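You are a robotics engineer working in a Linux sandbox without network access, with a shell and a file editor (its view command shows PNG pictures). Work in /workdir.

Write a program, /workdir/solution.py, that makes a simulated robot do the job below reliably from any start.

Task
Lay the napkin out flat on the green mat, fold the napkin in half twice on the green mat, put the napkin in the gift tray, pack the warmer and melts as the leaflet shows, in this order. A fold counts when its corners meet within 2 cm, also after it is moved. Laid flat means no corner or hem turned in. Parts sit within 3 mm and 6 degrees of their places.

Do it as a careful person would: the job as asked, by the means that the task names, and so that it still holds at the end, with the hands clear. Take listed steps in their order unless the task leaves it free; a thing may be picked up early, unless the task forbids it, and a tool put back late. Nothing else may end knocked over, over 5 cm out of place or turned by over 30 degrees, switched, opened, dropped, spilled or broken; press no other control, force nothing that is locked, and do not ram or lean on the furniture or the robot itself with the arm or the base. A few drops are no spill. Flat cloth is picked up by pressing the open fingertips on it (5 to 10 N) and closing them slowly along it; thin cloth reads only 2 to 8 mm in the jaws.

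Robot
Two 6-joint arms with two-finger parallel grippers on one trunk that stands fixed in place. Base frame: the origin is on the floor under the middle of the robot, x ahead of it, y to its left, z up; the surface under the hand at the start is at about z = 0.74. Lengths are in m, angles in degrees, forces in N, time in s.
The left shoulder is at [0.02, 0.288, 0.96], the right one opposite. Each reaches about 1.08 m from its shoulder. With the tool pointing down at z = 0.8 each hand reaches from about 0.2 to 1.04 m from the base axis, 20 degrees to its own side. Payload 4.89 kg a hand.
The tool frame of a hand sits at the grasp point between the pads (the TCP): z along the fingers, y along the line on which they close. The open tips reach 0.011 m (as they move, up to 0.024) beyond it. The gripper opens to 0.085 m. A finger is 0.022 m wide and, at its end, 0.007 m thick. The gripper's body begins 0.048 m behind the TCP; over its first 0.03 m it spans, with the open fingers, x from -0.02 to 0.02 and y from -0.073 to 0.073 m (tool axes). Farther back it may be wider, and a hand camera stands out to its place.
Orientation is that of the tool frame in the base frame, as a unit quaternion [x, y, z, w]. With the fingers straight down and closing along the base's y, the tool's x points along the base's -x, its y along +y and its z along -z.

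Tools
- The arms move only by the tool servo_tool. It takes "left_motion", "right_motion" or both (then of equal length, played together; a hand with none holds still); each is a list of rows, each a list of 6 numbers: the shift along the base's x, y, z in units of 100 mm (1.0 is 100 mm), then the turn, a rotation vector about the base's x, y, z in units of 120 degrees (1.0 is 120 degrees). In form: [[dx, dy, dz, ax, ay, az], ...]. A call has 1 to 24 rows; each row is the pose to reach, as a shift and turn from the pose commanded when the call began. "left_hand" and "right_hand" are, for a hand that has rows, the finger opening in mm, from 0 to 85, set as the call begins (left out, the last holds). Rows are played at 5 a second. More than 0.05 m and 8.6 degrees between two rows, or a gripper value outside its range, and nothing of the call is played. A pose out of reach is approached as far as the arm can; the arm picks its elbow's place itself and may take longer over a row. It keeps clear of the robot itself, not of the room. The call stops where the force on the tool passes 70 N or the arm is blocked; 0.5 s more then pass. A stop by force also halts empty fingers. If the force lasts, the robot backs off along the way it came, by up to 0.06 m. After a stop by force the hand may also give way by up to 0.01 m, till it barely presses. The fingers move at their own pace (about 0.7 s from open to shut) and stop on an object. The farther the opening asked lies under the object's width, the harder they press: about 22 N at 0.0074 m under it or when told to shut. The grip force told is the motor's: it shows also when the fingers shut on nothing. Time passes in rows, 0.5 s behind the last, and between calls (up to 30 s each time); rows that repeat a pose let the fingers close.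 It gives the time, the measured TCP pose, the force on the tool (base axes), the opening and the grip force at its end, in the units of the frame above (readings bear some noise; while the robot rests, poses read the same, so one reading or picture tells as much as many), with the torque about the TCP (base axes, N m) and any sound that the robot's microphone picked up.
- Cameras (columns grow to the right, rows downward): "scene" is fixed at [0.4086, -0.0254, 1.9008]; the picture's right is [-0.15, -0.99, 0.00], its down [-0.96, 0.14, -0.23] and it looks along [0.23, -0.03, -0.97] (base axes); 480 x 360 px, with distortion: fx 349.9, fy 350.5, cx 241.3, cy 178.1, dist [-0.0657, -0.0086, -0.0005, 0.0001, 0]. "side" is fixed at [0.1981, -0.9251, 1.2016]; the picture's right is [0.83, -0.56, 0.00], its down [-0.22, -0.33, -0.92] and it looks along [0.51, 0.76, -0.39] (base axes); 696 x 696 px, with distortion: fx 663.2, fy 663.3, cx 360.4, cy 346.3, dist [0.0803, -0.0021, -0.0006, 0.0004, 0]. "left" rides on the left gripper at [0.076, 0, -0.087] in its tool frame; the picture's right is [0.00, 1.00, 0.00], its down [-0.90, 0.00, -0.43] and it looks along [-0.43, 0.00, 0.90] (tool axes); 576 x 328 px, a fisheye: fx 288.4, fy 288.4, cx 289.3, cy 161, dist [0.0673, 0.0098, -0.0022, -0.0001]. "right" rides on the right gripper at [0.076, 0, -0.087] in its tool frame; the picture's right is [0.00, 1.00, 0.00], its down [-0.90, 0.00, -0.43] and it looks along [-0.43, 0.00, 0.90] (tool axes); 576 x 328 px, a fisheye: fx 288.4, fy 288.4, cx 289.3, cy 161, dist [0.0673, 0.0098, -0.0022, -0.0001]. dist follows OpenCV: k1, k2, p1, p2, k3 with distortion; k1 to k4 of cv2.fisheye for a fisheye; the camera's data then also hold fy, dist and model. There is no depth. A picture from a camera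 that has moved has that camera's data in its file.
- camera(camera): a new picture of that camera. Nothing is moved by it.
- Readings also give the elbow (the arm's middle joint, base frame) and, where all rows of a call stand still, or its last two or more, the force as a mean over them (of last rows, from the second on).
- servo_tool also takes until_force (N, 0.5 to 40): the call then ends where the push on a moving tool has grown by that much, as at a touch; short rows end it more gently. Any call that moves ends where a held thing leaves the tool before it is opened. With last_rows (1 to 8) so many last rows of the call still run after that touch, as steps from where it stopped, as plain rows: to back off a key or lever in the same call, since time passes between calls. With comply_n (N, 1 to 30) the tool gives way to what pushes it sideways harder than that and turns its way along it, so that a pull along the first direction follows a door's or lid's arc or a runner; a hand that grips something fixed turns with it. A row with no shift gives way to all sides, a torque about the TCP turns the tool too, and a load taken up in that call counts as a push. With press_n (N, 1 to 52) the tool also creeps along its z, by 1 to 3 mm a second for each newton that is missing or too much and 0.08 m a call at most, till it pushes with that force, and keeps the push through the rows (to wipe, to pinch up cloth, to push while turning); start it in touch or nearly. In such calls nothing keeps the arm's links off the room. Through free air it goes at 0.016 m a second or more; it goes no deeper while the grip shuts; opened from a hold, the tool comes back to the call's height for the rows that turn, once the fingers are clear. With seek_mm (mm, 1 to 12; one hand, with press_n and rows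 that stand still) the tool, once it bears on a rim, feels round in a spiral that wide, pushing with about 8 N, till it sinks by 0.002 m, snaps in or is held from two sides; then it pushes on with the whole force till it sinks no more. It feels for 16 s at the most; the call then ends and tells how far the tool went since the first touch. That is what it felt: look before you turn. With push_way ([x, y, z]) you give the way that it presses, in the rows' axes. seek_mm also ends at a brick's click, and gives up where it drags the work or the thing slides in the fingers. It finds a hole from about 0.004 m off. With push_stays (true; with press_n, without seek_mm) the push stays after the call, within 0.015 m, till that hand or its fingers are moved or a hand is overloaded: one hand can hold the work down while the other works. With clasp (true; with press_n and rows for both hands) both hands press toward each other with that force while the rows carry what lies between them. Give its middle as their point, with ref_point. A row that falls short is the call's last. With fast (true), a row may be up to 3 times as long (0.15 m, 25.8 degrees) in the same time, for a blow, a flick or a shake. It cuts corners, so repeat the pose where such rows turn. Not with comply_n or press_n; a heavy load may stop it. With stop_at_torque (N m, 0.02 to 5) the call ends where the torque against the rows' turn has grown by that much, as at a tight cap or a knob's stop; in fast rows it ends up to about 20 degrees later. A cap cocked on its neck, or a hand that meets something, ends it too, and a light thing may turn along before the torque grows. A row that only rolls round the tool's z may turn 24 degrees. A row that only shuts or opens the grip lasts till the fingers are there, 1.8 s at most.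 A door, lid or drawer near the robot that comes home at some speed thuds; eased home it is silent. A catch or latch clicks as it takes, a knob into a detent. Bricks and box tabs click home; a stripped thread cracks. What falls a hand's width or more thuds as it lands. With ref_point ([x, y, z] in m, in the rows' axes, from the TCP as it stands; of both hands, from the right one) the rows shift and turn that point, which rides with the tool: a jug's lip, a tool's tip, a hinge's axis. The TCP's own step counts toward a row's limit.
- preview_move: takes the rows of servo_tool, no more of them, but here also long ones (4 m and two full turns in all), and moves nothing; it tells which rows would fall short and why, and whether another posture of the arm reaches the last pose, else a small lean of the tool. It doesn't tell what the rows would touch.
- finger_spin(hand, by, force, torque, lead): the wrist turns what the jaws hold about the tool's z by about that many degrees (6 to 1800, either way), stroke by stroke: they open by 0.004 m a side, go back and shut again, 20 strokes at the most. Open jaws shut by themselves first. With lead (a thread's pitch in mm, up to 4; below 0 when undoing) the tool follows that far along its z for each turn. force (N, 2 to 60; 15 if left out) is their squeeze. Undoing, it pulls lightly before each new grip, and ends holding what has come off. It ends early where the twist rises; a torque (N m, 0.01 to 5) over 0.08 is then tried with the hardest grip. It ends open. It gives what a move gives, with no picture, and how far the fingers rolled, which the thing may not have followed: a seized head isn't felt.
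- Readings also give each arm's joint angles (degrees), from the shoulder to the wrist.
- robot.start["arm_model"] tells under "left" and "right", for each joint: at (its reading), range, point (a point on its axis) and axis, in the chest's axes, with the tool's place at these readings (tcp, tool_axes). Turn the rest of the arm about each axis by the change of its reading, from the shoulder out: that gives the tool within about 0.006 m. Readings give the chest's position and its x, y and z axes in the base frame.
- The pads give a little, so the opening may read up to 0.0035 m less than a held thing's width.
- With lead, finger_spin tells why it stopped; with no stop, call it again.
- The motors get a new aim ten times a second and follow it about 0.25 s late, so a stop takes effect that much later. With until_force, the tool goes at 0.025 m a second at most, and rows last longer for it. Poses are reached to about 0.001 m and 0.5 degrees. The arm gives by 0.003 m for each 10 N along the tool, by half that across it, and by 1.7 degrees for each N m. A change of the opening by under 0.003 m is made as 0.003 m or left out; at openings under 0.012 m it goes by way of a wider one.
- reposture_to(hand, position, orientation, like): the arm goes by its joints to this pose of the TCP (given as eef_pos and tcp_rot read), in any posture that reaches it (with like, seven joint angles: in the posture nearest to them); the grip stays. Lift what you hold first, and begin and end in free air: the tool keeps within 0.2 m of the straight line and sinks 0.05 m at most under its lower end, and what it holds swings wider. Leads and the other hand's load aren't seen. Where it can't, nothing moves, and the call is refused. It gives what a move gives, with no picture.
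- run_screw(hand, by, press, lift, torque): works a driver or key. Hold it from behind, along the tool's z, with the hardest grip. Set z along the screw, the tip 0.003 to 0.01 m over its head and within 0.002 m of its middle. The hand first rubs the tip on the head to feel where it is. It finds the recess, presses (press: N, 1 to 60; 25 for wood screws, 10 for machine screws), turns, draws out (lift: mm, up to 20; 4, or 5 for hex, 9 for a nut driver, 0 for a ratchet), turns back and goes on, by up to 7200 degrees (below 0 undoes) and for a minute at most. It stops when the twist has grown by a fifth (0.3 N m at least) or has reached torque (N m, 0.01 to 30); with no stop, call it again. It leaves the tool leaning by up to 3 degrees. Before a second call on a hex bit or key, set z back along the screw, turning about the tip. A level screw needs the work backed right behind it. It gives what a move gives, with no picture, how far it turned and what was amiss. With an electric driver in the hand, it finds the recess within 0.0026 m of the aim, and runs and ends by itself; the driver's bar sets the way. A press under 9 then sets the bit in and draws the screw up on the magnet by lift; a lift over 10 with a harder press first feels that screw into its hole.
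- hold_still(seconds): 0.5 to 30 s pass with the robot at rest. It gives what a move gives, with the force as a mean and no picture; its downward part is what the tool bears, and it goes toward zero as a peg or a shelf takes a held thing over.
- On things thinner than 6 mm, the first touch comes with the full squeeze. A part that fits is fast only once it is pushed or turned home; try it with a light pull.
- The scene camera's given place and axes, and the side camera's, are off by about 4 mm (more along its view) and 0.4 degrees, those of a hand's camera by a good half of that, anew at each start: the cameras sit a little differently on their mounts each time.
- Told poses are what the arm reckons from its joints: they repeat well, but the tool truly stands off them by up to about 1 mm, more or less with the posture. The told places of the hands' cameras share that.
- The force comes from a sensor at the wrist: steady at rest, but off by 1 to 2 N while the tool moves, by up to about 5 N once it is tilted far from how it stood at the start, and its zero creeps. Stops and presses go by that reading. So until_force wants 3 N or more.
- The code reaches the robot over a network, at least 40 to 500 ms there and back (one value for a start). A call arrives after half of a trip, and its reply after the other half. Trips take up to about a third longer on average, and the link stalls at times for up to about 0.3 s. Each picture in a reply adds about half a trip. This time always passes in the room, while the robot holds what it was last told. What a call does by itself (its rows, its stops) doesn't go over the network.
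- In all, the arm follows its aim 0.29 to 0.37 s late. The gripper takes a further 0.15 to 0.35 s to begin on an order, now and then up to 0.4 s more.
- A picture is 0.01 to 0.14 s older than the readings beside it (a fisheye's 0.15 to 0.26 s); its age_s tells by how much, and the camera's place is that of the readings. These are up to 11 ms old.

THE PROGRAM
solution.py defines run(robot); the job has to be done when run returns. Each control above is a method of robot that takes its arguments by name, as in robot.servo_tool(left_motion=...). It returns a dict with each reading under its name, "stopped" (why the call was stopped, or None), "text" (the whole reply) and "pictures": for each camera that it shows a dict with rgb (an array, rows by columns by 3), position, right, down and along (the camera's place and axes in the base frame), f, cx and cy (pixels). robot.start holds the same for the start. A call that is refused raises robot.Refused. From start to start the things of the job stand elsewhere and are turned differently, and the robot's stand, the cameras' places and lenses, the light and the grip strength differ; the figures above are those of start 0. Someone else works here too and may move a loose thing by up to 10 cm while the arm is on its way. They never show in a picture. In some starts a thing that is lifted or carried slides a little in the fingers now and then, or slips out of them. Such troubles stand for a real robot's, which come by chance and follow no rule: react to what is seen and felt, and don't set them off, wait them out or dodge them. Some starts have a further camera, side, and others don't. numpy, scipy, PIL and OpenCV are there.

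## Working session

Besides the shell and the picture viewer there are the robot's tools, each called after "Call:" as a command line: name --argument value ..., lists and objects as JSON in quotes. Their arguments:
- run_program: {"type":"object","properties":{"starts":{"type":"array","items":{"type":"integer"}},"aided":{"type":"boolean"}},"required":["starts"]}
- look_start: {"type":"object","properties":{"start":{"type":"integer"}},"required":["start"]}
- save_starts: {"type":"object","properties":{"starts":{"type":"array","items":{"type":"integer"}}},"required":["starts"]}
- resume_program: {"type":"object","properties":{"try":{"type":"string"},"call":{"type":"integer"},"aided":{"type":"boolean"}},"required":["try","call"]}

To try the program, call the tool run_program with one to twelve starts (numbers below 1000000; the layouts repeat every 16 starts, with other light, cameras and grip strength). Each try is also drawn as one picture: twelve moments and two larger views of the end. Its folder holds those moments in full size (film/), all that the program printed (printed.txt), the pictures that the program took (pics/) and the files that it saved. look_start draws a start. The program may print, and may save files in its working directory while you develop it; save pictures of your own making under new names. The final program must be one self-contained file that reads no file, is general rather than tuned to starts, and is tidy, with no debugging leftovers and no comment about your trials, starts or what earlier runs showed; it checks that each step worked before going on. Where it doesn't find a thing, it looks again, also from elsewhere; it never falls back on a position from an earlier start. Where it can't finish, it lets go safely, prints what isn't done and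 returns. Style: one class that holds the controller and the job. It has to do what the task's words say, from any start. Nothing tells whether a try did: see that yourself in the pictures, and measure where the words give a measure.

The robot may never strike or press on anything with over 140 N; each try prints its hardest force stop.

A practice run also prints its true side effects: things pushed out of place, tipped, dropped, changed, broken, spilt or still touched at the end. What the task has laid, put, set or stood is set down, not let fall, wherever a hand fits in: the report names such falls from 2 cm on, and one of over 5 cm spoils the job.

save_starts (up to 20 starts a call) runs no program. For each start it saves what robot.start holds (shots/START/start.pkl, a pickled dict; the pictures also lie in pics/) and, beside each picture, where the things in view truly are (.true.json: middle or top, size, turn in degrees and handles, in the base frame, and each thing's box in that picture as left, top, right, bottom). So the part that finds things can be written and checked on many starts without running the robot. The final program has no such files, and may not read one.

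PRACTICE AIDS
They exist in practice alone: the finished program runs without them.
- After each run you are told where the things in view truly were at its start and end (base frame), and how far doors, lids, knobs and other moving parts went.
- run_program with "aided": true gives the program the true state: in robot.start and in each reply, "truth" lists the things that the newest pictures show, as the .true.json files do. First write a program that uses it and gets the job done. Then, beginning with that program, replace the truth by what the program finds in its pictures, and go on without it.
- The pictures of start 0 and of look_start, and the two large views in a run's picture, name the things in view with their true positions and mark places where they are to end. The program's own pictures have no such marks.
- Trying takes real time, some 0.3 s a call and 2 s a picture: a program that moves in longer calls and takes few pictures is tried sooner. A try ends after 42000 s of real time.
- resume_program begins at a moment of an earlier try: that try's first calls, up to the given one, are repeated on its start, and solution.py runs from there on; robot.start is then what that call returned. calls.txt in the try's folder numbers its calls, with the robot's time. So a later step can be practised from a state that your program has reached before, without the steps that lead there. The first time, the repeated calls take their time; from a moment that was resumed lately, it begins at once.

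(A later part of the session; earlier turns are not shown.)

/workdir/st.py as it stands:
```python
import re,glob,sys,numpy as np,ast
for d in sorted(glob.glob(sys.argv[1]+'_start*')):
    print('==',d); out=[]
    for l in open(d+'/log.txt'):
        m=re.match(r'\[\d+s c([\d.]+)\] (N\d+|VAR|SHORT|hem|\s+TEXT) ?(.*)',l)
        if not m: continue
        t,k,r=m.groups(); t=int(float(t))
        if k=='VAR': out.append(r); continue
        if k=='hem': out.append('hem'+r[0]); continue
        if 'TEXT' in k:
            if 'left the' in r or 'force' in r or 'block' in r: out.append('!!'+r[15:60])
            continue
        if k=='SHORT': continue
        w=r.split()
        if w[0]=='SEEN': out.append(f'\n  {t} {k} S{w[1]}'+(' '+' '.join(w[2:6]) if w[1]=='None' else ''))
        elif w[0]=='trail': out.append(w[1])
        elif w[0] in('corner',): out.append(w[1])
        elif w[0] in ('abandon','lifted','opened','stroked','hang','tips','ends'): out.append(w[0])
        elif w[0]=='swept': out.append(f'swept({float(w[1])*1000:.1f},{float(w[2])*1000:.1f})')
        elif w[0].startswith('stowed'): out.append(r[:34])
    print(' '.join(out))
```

Call:
run_program --starts '[76,77,78,79,80,81,82,83,84,85,86,87]' --aided true

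```text
start 76: the program ran to its end; ended at 425 s after 211 calls; force stops 0; side effects: gift napkin is still touched; picture: runs/049_start76/film.png
truly, at the start (base frame, m): napkin middle [0.615, 0.292, 0.763], its own corners [[0.543, 0.35, 0.743], [0.581, 0.238, 0.741], [0.591, 0.274, 0.801], [0.759, 0.303, 0.741]], 23% lying open; green mat top [0.598, 0.248, 0.74], turned -90.0 degrees; gift tray top [0.485, -0.107, 0.758], turned -90.0 degrees; beeswax tealight middle [0.69, -0.369, 0.764], turned 170.0 degrees; melt warmer middle [0.619, -0.297, 0.781], turned -90.0 degrees; warmer dish middle [0.619, -0.397, 0.762], turned -90.0 degrees; pink wax melt middle [0.468, -0.327, 0.762], turned 128.0 degrees; green wax melt middle [0.448, -0.381, 0.762], turned -81.0 degrees; orange wax melt middle [0.531, -0.4, 0.762], turned -59.0 degrees; purple wax melt middle [0.523, -0.324, 0.762], turned 85.0 degrees; red wax melt middle [0.398, -0.4, 0.762], turned -180.0 degrees; gift leaflet middle [0.88, -0.136, 0.873], turned -99.0 degrees; gift board middle [0.536, -0.222, 0.746], turned -90.0 degrees; gift tray middle [0.532, -0.107, 0.765], turned -90.0 degrees; blue t-shirt middle [0.727, -0.597, 0.775], its own corners (two of the hem, then the upper outer ends) [[0.646, -0.592, 0.742], [0.722, -0.574, 0.741], [0.743, -0.695, 0.741], [0.666, -0.524, 0.743]], the middle of its top edge [0.819, -0.65, 0.742], 17% lying open
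truly, at the end (base frame, m): napkin middle [0.805, 0.264, 0.921], its own corners [[0.779, 0.102, 0.781], [0.791, 0.406, 0.75], [0.77, 0.419, 1.059], [0.761, 0.117, 1.052]], 13% lying open; green mat top [0.598, 0.248, 0.74], turned -90.0 degrees; gift tray top [0.485, -0.107, 0.758], turned -90.0 degrees; beeswax tealight middle [0.69, -0.369, 0.764], turned 170.0 degrees; melt warmer middle [0.619, -0.297, 0.781], turned -90.0 degrees; warmer dish middle [0.619, -0.397, 0.762], turned -90.0 degrees; pink wax melt middle [0.468, -0.327, 0.762], turned 128.0 degrees; green wax melt middle [0.448, -0.381, 0.762], turned -81.0 degrees; orange wax melt middle [0.531, -0.4, 0.762], turned -59.0 degrees; purple wax melt middle [0.523, -0.324, 0.762], turned 85.0 degrees; red wax melt middle [0.398, -0.4, 0.762], turned -180.0 degrees; gift leaflet middle [0.88, -0.136, 0.873], turned -99.0 degrees
cap

start 77: the program ran to its end; ended at 469 s after 277 calls; force stops 0; side effects: gift napkin is still touched; picture: runs/049_start77/film.png
truly, at the start (base frame, m): napkin middle [0.689, 0.273, 0.763], its own corners [[0.604, 0.328, 0.741], [0.645, 0.228, 0.741], [0.636, 0.258, 0.799], [0.771, 0.376, 0.746]], 20% lying open; green mat top [0.648, 0.248, 0.74], turned -90.0 degrees; gift tray top [0.535, -0.107, 0.758], turned -90.0 degrees; beeswax tealight middle [0.488, -0.277, 0.764], turned -90.0 degrees; melt warmer middle [0.703, -0.271, 0.781], turned -6.0 degrees; warmer dish middle [0.703, -0.367, 0.762], turned -3.0 degrees; pink wax melt middle [0.567, -0.411, 0.762], turned -168.0 degrees; green wax melt middle [0.577, -0.257, 0.762], turned 31.0 degrees; orange wax melt middle [0.529, -0.353, 0.762], turned 114.0 degrees;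 purple wax melt middle [0.589, -0.332, 0.762], turned -41.0 degrees; red wax melt middle [0.43, -0.429, 0.762], turned -139.0 degrees; gift board middle [0.586, -0.222, 0.746], turned -90.0 degrees; gift tray middle [0.582, -0.107, 0.765], turned -90.0 degrees; gift leaflet middle [0.916, -0.214, 0.873], turned -89.0 degrees
truly, at the end (base frame, m): napkin middle [0.563, -0.096, 0.797], its own corners [[0.537, 0.004, 0.778], [0.48, -0.042, 0.759], [0.567, -0.055, 0.789], [0.549, 0.004, 0.788]], 18% lying open; green mat top [0.648, 0.248, 0.74], turned -90.0 degrees; gift tray top [0.535, -0.107, 0.758], turned -90.0 degrees; beeswax tealight middle [0.489, -0.277, 0.764], turned -90.0 degrees; melt warmer middle [0.703, -0.271, 0.781], turned -6.0 degrees; warmer dish middle [0.703, -0.367, 0.762], turned -3.0 degrees; pink wax melt middle [0.567, -0.411, 0.762], turned -168.0 degrees; green wax melt middle [0.577, -0.257, 0.762], turned 31.0 degrees; orange wax melt middle [0.529, -0.353, 0.762], turned 114.0 degrees; purple wax melt middle [0.589, -0.332, 0.762], turned -40.0 degrees; red wax melt middle [0.43, -0.429, 0.762], turned -139.0 degrees; gift tray middle [0.582, -0.107, 0.765], turned -90.0 degrees; gift board middle [0.586, -0.222, 0.746], turned -90.0 degrees; gift leaflet middle [0.916, -0.214, 0.873], turned -89.0 degrees
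cap

start 78: the program ran to its end; ended at 454 s after 239 calls; force stops 0; side effects: gift napkin is still touched; picture: runs/049_start78/film.png
truly, at the start (base frame, m): napkin middle [0.635, 0.229, 0.765], its own corners [[0.542, 0.234, 0.741], [0.607, 0.173, 0.741], [0.592, 0.174, 0.741], [0.672, 0.349, 0.753]], 17% lying open; green mat top [0.698, 0.248, 0.74], turned -90.0 degrees; gift tray top [0.585, -0.107, 0.758], turned -90.0 degrees; beeswax tealight middle [0.538, -0.277, 0.764], turned -90.0 degrees; melt warmer middle [0.708, -0.28, 0.781], turned 44.0 degrees; warmer dish middle [0.719, -0.397, 0.762], turned -90.0 degrees; pink wax melt middle [0.629, -0.412, 0.762], turned -90.0 degrees; green wax melt middle [0.61, -0.288, 0.762], turned 123.0 degrees; orange wax melt middle [0.559, -0.412, 0.762], turned -90.0 degrees; purple wax melt middle [0.629, -0.342, 0.762], turned -90.0 degrees; red wax melt middle [0.492, -0.46, 0.762], turned 130.0 degrees; gift board middle [0.636, -0.222, 0.746], turned -90.0 degrees; gift tray middle [0.632, -0.107, 0.765], turned -90.0 degrees
truly, at the end (base frame, m): napkin middle [0.685, 0.274, 0.743], its own corners [[0.821, 0.126, 0.741], [0.824, 0.449, 0.751], [0.511, 0.428, 0.759], [0.533, 0.102, 0.741]], 88% lying open; green mat top [0.698, 0.248, 0.74], turned -90.0 degrees; gift tray top [0.585, -0.107, 0.758], turned -90.0 degrees; beeswax tealight middle [0.538, -0.277, 0.764], turned -90.0 degrees; melt warmer middle [0.708, -0.28, 0.781], turned 44.0 degrees; warmer dish middle [0.719, -0.397, 0.762], turned -90.0 degrees; pink wax melt middle [0.629, -0.412, 0.762], turned -90.0 degrees; green wax melt middle [0.61, -0.288, 0.762], turned 123.0 degrees; orange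 wax melt middle [0.559, -0.412, 0.762], turned -90.0 degrees; purple wax melt middle [0.629, -0.342, 0.762], turned -90.0 degrees; red wax melt middle [0.492, -0.46, 0.762], turned 130.0 degrees; gift tray middle [0.632, -0.107, 0.765], turned -90.0 degrees; gift board middle [0.636, -0.222, 0.746], turned -90.0 degrees
cap

start 79: the program ran to its end; ended at 436 s after 219 calls; force stops 0; side effects: gift napkin is still touched; picture: runs/049_start79/film.png
truly, at the start (base frame, m): napkin middle [0.735, 0.15, 0.761], its own corners [[0.647, 0.212, 0.747], [0.703, 0.104, 0.741], [0.697, 0.116, 0.783], [0.866, 0.132, 0.741]], 22% lying open; green mat top [0.798, 0.148, 0.74], turned -90.0 degrees; gift tray top [0.685, -0.207, 0.758], turned -90.0 degrees; beeswax tealight middle [0.639, -0.377, 0.764], turned -90.0 degrees; melt warmer middle [0.834, -0.372, 0.781], turned 168.0 degrees; warmer dish middle [0.864, -0.462, 0.762], turned -171.0 degrees; pink wax melt middle [0.709, -0.499, 0.762], turned -124.0 degrees; green wax melt middle [0.689, -0.368, 0.762], turned 110.0 degrees; orange wax melt middle [0.669, -0.428, 0.762], turned -171.0 degrees; purple wax melt middle [0.8, -0.509, 0.762], turned -5.0 degrees; red wax melt middle [0.613, -0.497, 0.762], turned -94.0 degrees; gift board middle [0.736, -0.322, 0.746], turned -90.0 degrees; gift tray middle [0.732, -0.207, 0.765], turned -90.0 degrees
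truly, at the end (base frame, m): napkin middle [0.846, 0.197, 0.747], its own corners [[0.767, 0.183, 0.742], [1.044, 0.254, 0.749], [0.818, 0.091, 0.741], [0.645, 0.155, 0.741]], 41% lying open; green mat top [0.798, 0.148, 0.74], turned -90.0 degrees; gift tray top [0.685, -0.207, 0.758], turned -90.0 degrees; beeswax tealight middle [0.639, -0.377, 0.764], turned -90.0 degrees; melt warmer middle [0.834, -0.372, 0.781], turned 168.0 degrees; warmer dish middle [0.864, -0.462, 0.762], turned -171.0 degrees; pink wax melt middle [0.709, -0.499, 0.762], turned -124.0 degrees; green wax melt middle [0.689, -0.368, 0.762], turned 110.0 degrees; orange wax melt middle [0.669, -0.428, 0.762], turned -171.0 degrees; purple wax melt middle [0.8, -0.509, 0.762], turned -5.0 degrees; red wax melt middle [0.613, -0.497, 0.762], turned -94.0 degrees; gift tray middle [0.732, -0.207, 0.765], turned -90.0 degrees
cap

start 80: the program ran to its end; ended at 463 s after 219 calls; force stops 0; side effects: gift napkin is still touched; picture: runs/049_start80/film.png
truly, at the start (base frame, m): napkin middle [0.656, 0.025, 0.761], its own corners [[0.571, 0.098, 0.744], [0.616, -0.027, 0.741], [0.626, 0.017, 0.798], [0.782, -0.001, 0.741]], 22% lying open; green mat top [0.698, 0.098, 0.74], turned -90.0 degrees; gift tray top [0.585, -0.257, 0.758], turned -90.0 degrees; beeswax tealight middle [0.576, -0.491, 0.764], turned 82.0 degrees; melt warmer middle [0.647, -0.421, 0.781], turned 71.0 degrees; warmer dish middle [0.765, -0.538, 0.762], turned 105.0 degrees; pink wax melt middle [0.69, -0.522, 0.762], turned -168.0 degrees; green wax melt middle [0.548, -0.424, 0.762], turned -122.0 degrees; orange wax melt middle [0.72, -0.461, 0.762], turned 161.0 degrees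; purple wax melt middle [0.635, -0.543, 0.762], turned 88.0 degrees; red wax melt middle [0.494, -0.531, 0.762], turned -80.0 degrees; gift board middle [0.636, -0.372, 0.746], turned -90.0 degrees; gift tray middle [0.632, -0.257, 0.765], turned -90.0 degrees
truly, at the end (base frame, m): napkin middle [0.691, 0.114, 0.969], its own corners [[0.663, -0.055, 1.098], [0.696, 0.231, 1.065], [0.629, 0.276, 0.839], [0.686, -0.032, 0.798]], 12% lying open; green mat top [0.698, 0.098, 0.74], turned -90.0 degrees; gift tray top [0.585, -0.257, 0.758], turned -90.0 degrees; beeswax tealight middle [0.576, -0.491, 0.764], turned 82.0 degrees; melt warmer middle [0.647, -0.421, 0.781], turned 71.0 degrees; warmer dish middle [0.765, -0.538, 0.762], turned 105.0 degrees; pink wax melt middle [0.69, -0.522, 0.762], turned -168.0 degrees; green wax melt middle [0.548, -0.424, 0.762], turned -122.0 degrees; orange wax melt middle [0.72, -0.461, 0.762], turned 161.0 degrees; purple wax melt middle [0.635, -0.543, 0.762], turned 88.0 degrees; red wax melt middle [0.494, -0.531, 0.762], turned -80.0 degrees; gift tray middle [0.632, -0.257, 0.765], turned -90.0 degrees
cap

start 81: the program ran to its end; ended at 465 s after 224 calls; force stops 0; side effects: gift napkin is still touched; picture: runs/049_start81/film.png
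truly, at the start (base frame, m): napkin middle [0.806, 0.08, 0.762], its own corners [[0.712, 0.128, 0.741], [0.775, 0.023, 0.741], [0.767, 0.044, 0.778], [0.95, 0.137, 0.741]], 23% lying open; green mat top [0.798, 0.148, 0.74], turned -90.0 degrees; gift tray top [0.685, -0.207, 0.758], turned -90.0 degrees; beeswax tealight middle [0.638, -0.377, 0.764], turned -90.0 degrees; melt warmer middle [0.819, -0.397, 0.781], turned -90.0 degrees; warmer dish middle [0.833, -0.477, 0.762], turned -19.0 degrees; pink wax melt middle [0.881, -0.359, 0.762], turned -55.0 degrees; green wax melt middle [0.729, -0.372, 0.762], turned -90.0 degrees; orange wax melt middle [0.659, -0.512, 0.762], turned -90.0 degrees; purple wax melt middle [0.691, -0.423, 0.762], turned -19.0 degrees; red wax melt middle [0.569, -0.381, 0.762], turned 104.0 degrees; gift board middle [0.736, -0.322, 0.746], turned -90.0 degrees; gift tray middle [0.732, -0.207, 0.765], turned -90.0 degrees
truly, at the end (base frame, m): napkin middle [0.758, 0.141, 0.94], its own corners [[0.784, -0.016, 1.075], [0.775, 0.296, 1.092], [0.792, 0.289, 0.765], [0.711, -0.013, 0.807]], 15% lying open; green mat top [0.798, 0.148, 0.74], turned -90.0 degrees; gift tray top [0.685, -0.207, 0.758], turned -90.0 degrees; beeswax tealight middle [0.638, -0.377, 0.764], turned -90.0 degrees; melt warmer middle [0.819, -0.397, 0.781], turned -90.0 degrees; warmer dish middle [0.833, -0.477, 0.762], turned -19.0 degrees; pink wax melt middle [0.881, -0.359, 0.762], turned -55.0 degrees; green wax melt middle [0.729, -0.372, 0.762], turned -90.0 degrees; orange wax melt middle [0.659, -0.512, 0.762], turned -90.0 degrees; purple wax melt middle [0.691, -0.423, 0.762], turned -19.0 degrees; red wax melt middle [0.569, -0.381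, 0.762], turned 104.0 degrees; gift tray middle [0.732, -0.207, 0.765], turned -90.0 degrees
cap

start 82: the program ran to its end; ended at 467 s after 236 calls; force stops 0; side effects: gift napkin is still touched; picture: runs/049_start82/film.png
truly, at the start (base frame, m): napkin middle [0.761, 0.14, 0.761], its own corners [[0.679, 0.17, 0.745], [0.72, 0.074, 0.741], [0.725, 0.111, 0.758], [0.794, 0.216, 0.764]], 20% lying open; green mat top [0.748, 0.148, 0.74], turned -90.0 degrees; gift tray top [0.635, -0.207, 0.758], turned -90.0 degrees; beeswax tealight middle [0.589, -0.36, 0.764], turned 40.0 degrees; melt warmer middle [0.769, -0.397, 0.781], turned -90.0 degrees; warmer dish middle [0.769, -0.497, 0.762], turned -90.0 degrees; pink wax melt middle [0.615, -0.508, 0.762], turned -89.0 degrees; green wax melt middle [0.832, -0.412, 0.762], turned 6.0 degrees; orange wax melt middle [0.605, -0.455, 0.762], turned 112.0 degrees; purple wax melt middle [0.646, -0.381, 0.762], turned -4.0 degrees; red wax melt middle [0.568, -0.589, 0.755], turned -4.0 degrees; gift tray middle [0.682, -0.207, 0.765], turned -90.0 degrees; gift board middle [0.686, -0.322, 0.746], turned -90.0 degrees
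truly, at the end (base frame, m): napkin middle [0.661, 0.122, 1.001], its own corners [[0.701, 0.167, 0.786], [0.688, 0.074, 0.925], [0.626, 0.089, 1.222], [0.646, 0.164, 0.931]], 12% lying open; green mat top [0.748, 0.148, 0.74], turned -90.0 degrees; gift tray top [0.635, -0.207, 0.758], turned -90.0 degrees; beeswax tealight middle [0.589, -0.36, 0.764], turned 40.0 degrees; melt warmer middle [0.769, -0.397, 0.781], turned -90.0 degrees; warmer dish middle [0.769, -0.497, 0.762], turned -90.0 degrees; pink wax melt middle [0.615, -0.508, 0.762], turned -89.0 degrees; green wax melt middle [0.832, -0.412, 0.762], turned 6.0 degrees; orange wax melt middle [0.605, -0.455, 0.762], turned 112.0 degrees; purple wax melt middle [0.646, -0.381, 0.762], turned -4.0 degrees; red wax melt middle [0.568, -0.589, 0.755], turned -4.0 degrees; gift board middle [0.686, -0.322, 0.746], turned -90.0 degrees; gift tray middle [0.682, -0.207, 0.765], turned -90.0 degrees
cap

start 83: the program ran to its end; ended at 291 s after 180 calls; force stops 0; side effects: none; picture: runs/049_start83/film.png
truly, at the start (base frame, m): napkin middle [0.622, 0.118, 0.765], its own corners [[0.561, 0.192, 0.753], [0.588, 0.094, 0.741], [0.559, 0.118, 0.771], [0.707, 0.107, 0.779]], 17% lying open; green mat top [0.648, 0.098, 0.74], turned -90.0 degrees; gift tray top [0.535, -0.257, 0.758], turned -90.0 degrees; beeswax tealight middle [0.502, -0.446, 0.764], turned -140.0 degrees; melt warmer middle [0.709, -0.466, 0.781], turned 17.0 degrees; warmer dish middle [0.624, -0.527, 0.762], turned -170.0 degrees; pink wax melt middle [0.557, -0.549, 0.762], turned -90.0 degrees; green wax melt middle [0.639, -0.448, 0.762], turned -47.0 degrees; orange wax melt middle [0.536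, -0.502, 0.762], turned 97.0 degrees; purple wax melt middle [0.575, -0.406, 0.762], turned 141.0 degrees; red wax melt middle [0.449, -0.53, 0.762], turned -137.0 degrees; gift board middle [0.586, -0.372, 0.746], turned -90.0 degrees; gift tray middle [0.582, -0.257, 0.765], turned -90.0 degrees; gift leaflet middle [0.937, -0.357, 0.873], turned -78.0 degrees; blue t-shirt middle [0.777, -0.747, 0.775], its own corners (two of the hem, then the upper outer ends) [[0.696, -0.742, 0.742], [0.772, -0.724, 0.741], [0.793, -0.845, 0.741], [0.716, -0.674, 0.743]], the middle of its top edge [0.869, -0.8, 0.742], 17% lying open
truly, at the end (base frame, m): napkin middle [0.536, -0.259, 0.762], its own corners [[0.458, -0.178, 0.771], [0.458, -0.175, 0.759], [0.451, -0.188, 0.761], [0.472, -0.172, 0.765]], 26% lying open; green mat top [0.648, 0.098, 0.74], turned -90.0 degrees; gift tray top [0.534, -0.257, 0.758], turned -90.0 degrees; beeswax tealight middle [0.502, -0.446, 0.764], turned -140.0 degrees; melt warmer middle [0.709, -0.466, 0.781], turned 17.0 degrees; warmer dish middle [0.624, -0.527, 0.762], turned -170.0 degrees; pink wax melt middle [0.557, -0.549, 0.762], turned -90.0 degrees; green wax melt middle [0.639, -0.448, 0.762], turned -47.0 degrees; orange wax melt middle [0.536, -0.502, 0.762], turned 97.0 degrees; purple wax melt middle [0.575, -0.406, 0.762], turned 141.0 degrees; red wax melt middle [0.449, -0.53, 0.762], turned -136.0 degrees; gift tray middle [0.582, -0.257, 0.765], turned -90.0 degrees; gift board middle [0.586, -0.372, 0.746], turned -90.0 degrees

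start 84: the program ran to its end; ended at 488 s after 244 calls; force stops 0; side effects: gift napkin is still touched; picture: runs/049_start84/film.png
truly, at the start (base frame, m): napkin middle [0.788, 0.305, 0.762], its own corners [[0.717, 0.354, 0.748], [0.738, 0.261, 0.741], [0.724, 0.298, 0.748], [0.841, 0.342, 0.781]], 18% lying open; green mat top [0.748, 0.298, 0.74], turned -90.0 degrees; gift tray top [0.635, -0.057, 0.758], turned -90.0 degrees; beeswax tealight middle [0.588, -0.227, 0.764], turned -90.0 degrees; melt warmer middle [0.811, -0.226, 0.781], turned -159.0 degrees; warmer dish middle [0.769, -0.347, 0.762], turned -90.0 degrees; pink wax melt middle [0.679, -0.362, 0.762], turned -90.0 degrees; green wax melt middle [0.737, -0.232, 0.762], turned 13.0 degrees; orange wax melt middle [0.651, -0.298, 0.762], turned 160.0 degrees; purple wax melt middle [0.702, -0.305, 0.762], turned -172.0 degrees; red wax melt middle [0.532, -0.409, 0.762], turned 41.0 degrees; gift board middle [0.686, -0.172, 0.746], turned -90.0 degrees; gift tray middle [0.682, -0.057, 0.765], turned -90.0 degrees
truly, at the end (base frame, m): napkin middle [0.693, 0.297, 0.743], its own corners [[0.853, 0.132, 0.743], [0.844, 0.436, 0.741], [0.526, 0.463, 0.748], [0.54, 0.165, 0.747]], 86% lying open; green mat top [0.748, 0.298, 0.74], turned -90.0 degrees; gift tray top [0.635, -0.057, 0.758], turned -90.0 degrees; beeswax tealight middle [0.588, -0.227, 0.764], turned -90.0 degrees; melt warmer middle [0.811, -0.226, 0.781], turned -159.0 degrees; warmer dish middle [0.769, -0.347, 0.762], turned -90.0 degrees; pink wax melt middle [0.679, -0.362, 0.762], turned -90.0 degrees; green wax melt middle [0.737, -0.232, 0.762], turned 13.0 degrees; orange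 wax melt middle [0.651, -0.298, 0.762], turned 160.0 degrees; purple wax melt middle [0.702, -0.305, 0.762], turned -172.0 degrees; red wax melt middle [0.532, -0.409, 0.762], turned 41.0 degrees; gift tray middle [0.682, -0.057, 0.765], turned -90.0 degrees; gift board middle [0.686, -0.172, 0.746], turned -90.0 degrees; gift leaflet middle [1.041, -0.185, 0.873], turned -74.0 degrees
cap

start 85: the program ran to its end; ended at 281 s after 174 calls; force stops 0; side effects: none; picture: runs/049_start85/film.png
truly, at the start (base frame, m): napkin middle [0.742, 0.257, 0.763], its own corners [[0.656, 0.305, 0.742], [0.71, 0.211, 0.741], [0.683, 0.242, 0.76], [0.885, 0.238, 0.741]], 21% lying open; green mat top [0.798, 0.248, 0.74], turned -90.0 degrees; gift tray top [0.685, -0.107, 0.758], turned -90.0 degrees; beeswax tealight middle [0.638, -0.277, 0.764], turned -90.0 degrees; melt warmer middle [0.804, -0.285, 0.781], turned 76.0 degrees; warmer dish middle [0.87, -0.397, 0.762], turned -110.0 degrees; pink wax melt middle [0.728, -0.265, 0.762], turned -11.0 degrees; green wax melt middle [0.657, -0.376, 0.762], turned -68.0 degrees; orange wax melt middle [0.888, -0.315, 0.762], turned -149.0 degrees; purple wax melt middle [0.716, -0.315, 0.762], turned -23.0 degrees; red wax melt middle [0.624, -0.474, 0.756], turned 122.0 degrees; gift board middle [0.736, -0.222, 0.746], turned -90.0 degrees; gift tray middle [0.732, -0.107, 0.765], turned -90.0 degrees
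truly, at the end (base frame, m): napkin middle [0.691, -0.107, 0.762], its own corners [[0.625, -0.003, 0.759], [0.617, -0.026, 0.759], [0.622, -0.023, 0.762], [0.598, -0.061, 0.759]], 27% lying open; green mat top [0.798, 0.248, 0.74], turned -90.0 degrees; gift tray top [0.685, -0.107, 0.758], turned -90.0 degrees; beeswax tealight middle [0.639, -0.277, 0.764], turned -90.0 degrees; melt warmer middle [0.804, -0.285, 0.781], turned 77.0 degrees; warmer dish middle [0.87, -0.397, 0.762], turned -110.0 degrees; pink wax melt middle [0.728, -0.265, 0.762], turned -11.0 degrees; green wax melt middle [0.657, -0.376, 0.762], turned -68.0 degrees; orange wax melt middle [0.888, -0.315, 0.762], turned -149.0 degrees; purple wax melt middle [0.716, -0.315, 0.762], turned -23.0 degrees; red wax melt middle [0.624, -0.474, 0.756], turned 122.0 degrees; gift tray middle [0.732, -0.107, 0.765], turned -90.0 degrees; gift board middle [0.736, -0.222, 0.746], turned -90.0 degrees

start 86: the program ran to its end; ended at 458 s after 206 calls; force stops 0; side effects: gift napkin is still touched; picture: runs/049_start86/film.png
truly, at the start (base frame, m): napkin middle [0.755, 0.252, 0.764], its own corners [[0.656, 0.276, 0.741], [0.73, 0.193, 0.741], [0.729, 0.228, 0.793], [0.885, 0.302, 0.742]], 22% lying open; green mat top [0.748, 0.298, 0.74], turned -90.0 degrees; gift tray top [0.635, -0.057, 0.758], turned -90.0 degrees; beeswax tealight middle [0.588, -0.227, 0.764], turned -90.0 degrees; melt warmer middle [0.787, -0.236, 0.781], turned 34.0 degrees; warmer dish middle [0.8, -0.36, 0.762], turned -44.0 degrees; pink wax melt middle [0.679, -0.362, 0.762], turned -90.0 degrees; green wax melt middle [0.679, -0.222, 0.762], turned -90.0 degrees; orange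 wax melt middle [0.605, -0.279, 0.762], turned 71.0 degrees; purple wax melt middle [0.679, -0.292, 0.762], turned -90.0 degrees; red wax melt middle [0.654, -0.439, 0.755], turned 4.0 degrees; gift board middle [0.686, -0.172, 0.746], turned -90.0 degrees; gift tray middle [0.682, -0.057, 0.765], turned -90.0 degrees
truly, at the end (base frame, m): napkin middle [0.834, 0.358, 0.75], its own corners [[0.991, 0.426, 0.742], [1.0, 0.426, 0.744], [0.718, 0.302, 0.743], [0.713, 0.316, 0.745]], 30% lying open; green mat top [0.748, 0.298, 0.74], turned -90.0 degrees; gift tray top [0.635, -0.057, 0.758], turned -90.0 degrees; beeswax tealight middle [0.588, -0.227, 0.764], turned -90.0 degrees; melt warmer middle [0.787, -0.236, 0.781], turned 34.0 degrees; warmer dish middle [0.8, -0.36, 0.762], turned -44.0 degrees; pink wax melt middle [0.679, -0.362, 0.762], turned -90.0 degrees; green wax melt middle [0.679, -0.222, 0.762], turned -90.0 degrees; orange wax melt middle [0.605, -0.279, 0.762], turned 71.0 degrees; purple wax melt middle [0.679, -0.292, 0.762], turned -90.0 degrees; red wax melt middle [0.654, -0.439, 0.755], turned 4.0 degrees; gift board middle [0.686, -0.172, 0.746], turned -90.0 degrees; gift tray middle [0.682, -0.057, 0.765], turned -90.0 degrees
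cap

start 87: the program ran to its end; ended at 497 s after 299 calls; force stops 0; side effects: gift napkin is still touched; picture: runs/049_start87/film.png
truly, at the start (base frame, m): napkin middle [0.651, 0.195, 0.762], its own corners [[0.554, 0.209, 0.753], [0.63, 0.126, 0.741], [0.599, 0.167, 0.77], [0.681, 0.287, 0.742]], 19% lying open; green mat top [0.698, 0.148, 0.74], turned -90.0 degrees; gift tray top [0.585, -0.207, 0.758], turned -90.0 degrees; beeswax tealight middle [0.539, -0.363, 0.764], turned -86.0 degrees; melt warmer middle [0.755, -0.407, 0.781], turned -123.0 degrees; warmer dish middle [0.719, -0.497, 0.762], turned -90.0 degrees; pink wax melt middle [0.655, -0.426, 0.762], turned -83.0 degrees; green wax melt middle [0.598, -0.374, 0.762], turned 23.0 degrees; orange wax melt middle [0.559, -0.512, 0.762], turned -90.0 degrees; purple wax melt middle [0.592, -0.44, 0.762], turned -55.0 degrees; red wax melt middle [0.482, -0.431, 0.762], turned 47.0 degrees; gift board middle [0.636, -0.322, 0.746], turned -90.0 degrees; gift tray middle [0.632, -0.207, 0.765], turned -90.0 degrees; gift leaflet middle [0.928, -0.344, 0.873], turned -91.0 degrees
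truly, at the end (base frame, m): napkin middle [0.75, 0.194, 0.748], its own corners [[0.93, 0.276, 0.741], [0.636, 0.122, 0.741], [0.581, 0.106, 0.745], [0.801, 0.176, 0.741]], 29% lying open; green mat top [0.698, 0.148, 0.74], turned -90.0 degrees; gift tray top [0.585, -0.207, 0.758], turned -90.0 degrees; beeswax tealight middle [0.539, -0.363, 0.764], turned -86.0 degrees; melt warmer middle [0.755, -0.407, 0.781], turned -123.0 degrees; warmer dish middle [0.719, -0.497, 0.762], turned -90.0 degrees; pink wax melt middle [0.655, -0.426, 0.762], turned -83.0 degrees; green wax melt middle [0.598, -0.374, 0.762], turned 23.0 degrees; orange wax melt middle [0.559, -0.512, 0.762], turned -90.0 degrees; purple wax melt middle [0.592, -0.44, 0.762], turned -55.0 degrees; red wax melt middle [0.482, -0.431, 0.762], turned 47.0 degrees; gift board middle [0.636, -0.322, 0.746], turned -90.0 degrees; gift tray middle [0.632, -0.207, 0.765], turned -90.0 degrees; gift leaflet middle [0.928, -0.344, 0.873], turned -91.0 degrees
cap
```

```bash
cd /workdir && python3 st.py runs/049 | cut -c1-170 | grep -v "^ *[0-9]* N[0-9]* SNone [0-9. ]* L="
```

```text
== runs/049_start76
0 [-90, -77] 0 
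== runs/049_start77
0 [0, 0] 0 
  126 N6 SNone 1.3 0.2 0.5 0.2 hem1 hang 
  171 N8 S0 tips hang 
  312 N18 SNone 0.9 0.2 0.2 0.2 hem2 hang 
  347 N20 S0 tips hang 
  372 N23 S1 ends swept(4.1,4.1) lifted hang ends ends opened 
  407 N34 S2 ends swept(3.1,2.4) stowed [204. 218.] 0.130  TRUE ope !!15 (right hand): the force on the tool change
== runs/049_start78
15 [-86, -71] 0 
  136 N6 SNone 1.1 0.4 0.3 1.7 hem0 hang 
  185 N8 SNone 1.3 0.4 3.4 1.8 hem0 hang 
  240 N10 SNone 0.9 0.0 1.5 2.4 hem0 hang 
  273 N12 SNone 0.5 0.8 0.3 1.2 hem1 abandon 
  312 N14 SNone 0.3 0.3 0.2 0.3 hem2 hang 
== runs/049_start79
15 [0, 0] 0 
  292 N15 S0 tips hang 
  321 N18 S1 ends swept(6.7,2.2) lifted hang ends ends opened 
== runs/049_start80
30 [-81, -65] 0 
  314 N14 SNone 1.0 0.3 0.4 0.6 hem0 hang 
  360 N16 SNone 1.4 0.3 0.4 0.8 hem0 hang 
  393 N18 SNone 0.4 0.5 0.5 0.7 hem0 hang 
  444 N20 SNone 0.6 0.5 0.3 0.6 hem3 hang
== runs/049_start81
30 [0, 0] 0 
  173 N8 SNone 0.2 0.3 0.2 1.5 hem0 hang 
  210 N10 SNone 0.2 2.0 1.2 1.5 hem3 !!3 (left hand): the held thing left the tool;  abandon 
  392 N19 SNone 0.3 1.5 0.2 0.7 hem3 hang 
  445 N21 SNone 2.1 0.4 0.4 0.1 hem1
== runs/049_start82
0 [-90, -77] 1 
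  171 N8 SNone 0.5 0.2 1.5 0.2 hem0 hang 
  205 N10 SNone 0.3 0.4 1.5 0.3 hem3 hang 
  241 N12 SNone 0.1 0.1 0.1 1.1 hem0 hang 
  272 N14 SNone 0.1 0.3 0.1 1.5 hem1 hang 
  310 N16 S0 tips hang 
== runs/049_start83
0 [0, 0] 1 
  180 N8 S0 tips hang 
  210 N12 S1 ends swept(2.0,2.0) lifted hang ends ends opened 
  249 N24 S2 ends swept(6.8,3.2) stowed [174. 182.] 0.096  TRUE ope
== runs/049_start84
15 [-86, -71] 1 
  182 N8 SNone 1.1 0.3 0.9 0.3 hem0 hang 
  214 N10 SNone 1.0 0.1 1.0 0.2 hem1 hang 
  253 N12 SNone 0.2 1.4 0.4 1.1 hem1 hang 
  291 N14 SNone 1.3 0.3 1.2 0.2 hem0 hang 
  331 N16 SNone 1.0 0.2 1.3 0.3 hem0 abandon 
  440 N23 SNone 0.4 1.0 0.4 1.3 hem0 hang 
  473 N25 SNone 0.2 0.5 0.2 1.1 hem1
== runs/049_start85
15 [0, 0] 1 
  169 N8 S0 tips hang 
  201 N12 S1 ends swept(3.6,10.9) lifted hang ends ends opened 
  239 N24 S2 ends swept(7.5,6.5) stowed [196. 169.] 0.107  TRUE ope
== runs/049_start86
30 [-81, -65] 1 
  198 N8 S0 tips hang 
  232 N12 S1 ends swept(2.0,3.5) lifted hang ends ends opened 
  451 N34 SNone 1.3 5.4 4.2 3.6
== runs/049_start87
30 [0, 0] 1 
  156 N8 SNone 0.8 0.2 0.4 0.2 hem2 hang 
  210 N10 S0 tips hang 
  242 N14 S1 ends swept(3.2,4.8) lifted hang ends ends opened 
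  285 N26 S2 ends swept(6.4,0.0) abandon 
  318 N30 S2 ends swept(7.6,0.0) abandon 
  352 N34 S2 ends swept(8.8,0.0) abandon 
  385 N38 S2 ends swept(6.0,0.0) abandon 
```

```bash
cd /workdir; wc -l src/*.py; cat mk.sh
```

```text
   175 src/a2_parts.py
   104 src/a_head.py
   137 src/b_motion.py
   124 src/c_cloth_vision.py
   542 src/d_cloth.py
    95 src/e_parts_vision.py
   272 src/f_pack.py
    83 src/g_job.py
     5 src/run1.py
    35 src/run10.py
    31 src/run11.py
    13 src/run12.py
    34 src/run13.py
    36 src/run14.py
    30 src/run15.py
    15 src/run16.py
     9 src/run17.py
    30 src/run18.py
    19 src/run19.py
    28 src/run2.py
     7 src/run20.py
     6 src/run21.py
    25 src/run22.py
     9 src/run23.py
     6 src/run24.py
    37 src/run25.py
    71 src/run26.py
    59 src/run27.py
    17 src/run28.py
    12 src/run29.py
    13 src/run3.py
     8 src/run30.py
    19 src/run4.py
    27 src/run5.py
    26 src/run6.py
    31 src/run7.py
    33 src/run8.py
    34 src/run9.py
    70 src/x_common.py
    58 src/z_dev.py
  2385 total
#!/bin/sh
cd /workdir; python3 - "$1" <<'P'
import sys,ast
r=lambda n: open(f'src/{n}.py').read()
h=r('a_head'); i=h.index('\n\ndef unit'); p=r('a2_parts'); j=p.index('\n\ndef circle')
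import os
s=h[:i]+p[:j]+h[i:].rstrip('\n')+'\n'+p[j:]+''.join(r(n) for n in ('b_motion','c_cloth_vision','d_cloth','e_parts_vision','f_pack','g_job') if os.path.exists(f'src/{n}.py'))
if sys.argv[1]!='final': s+=r('z_dev')+r('x_common')+r(sys.argv[1])
ast.parse(s); open('solution.py','w').write(s)
P
```

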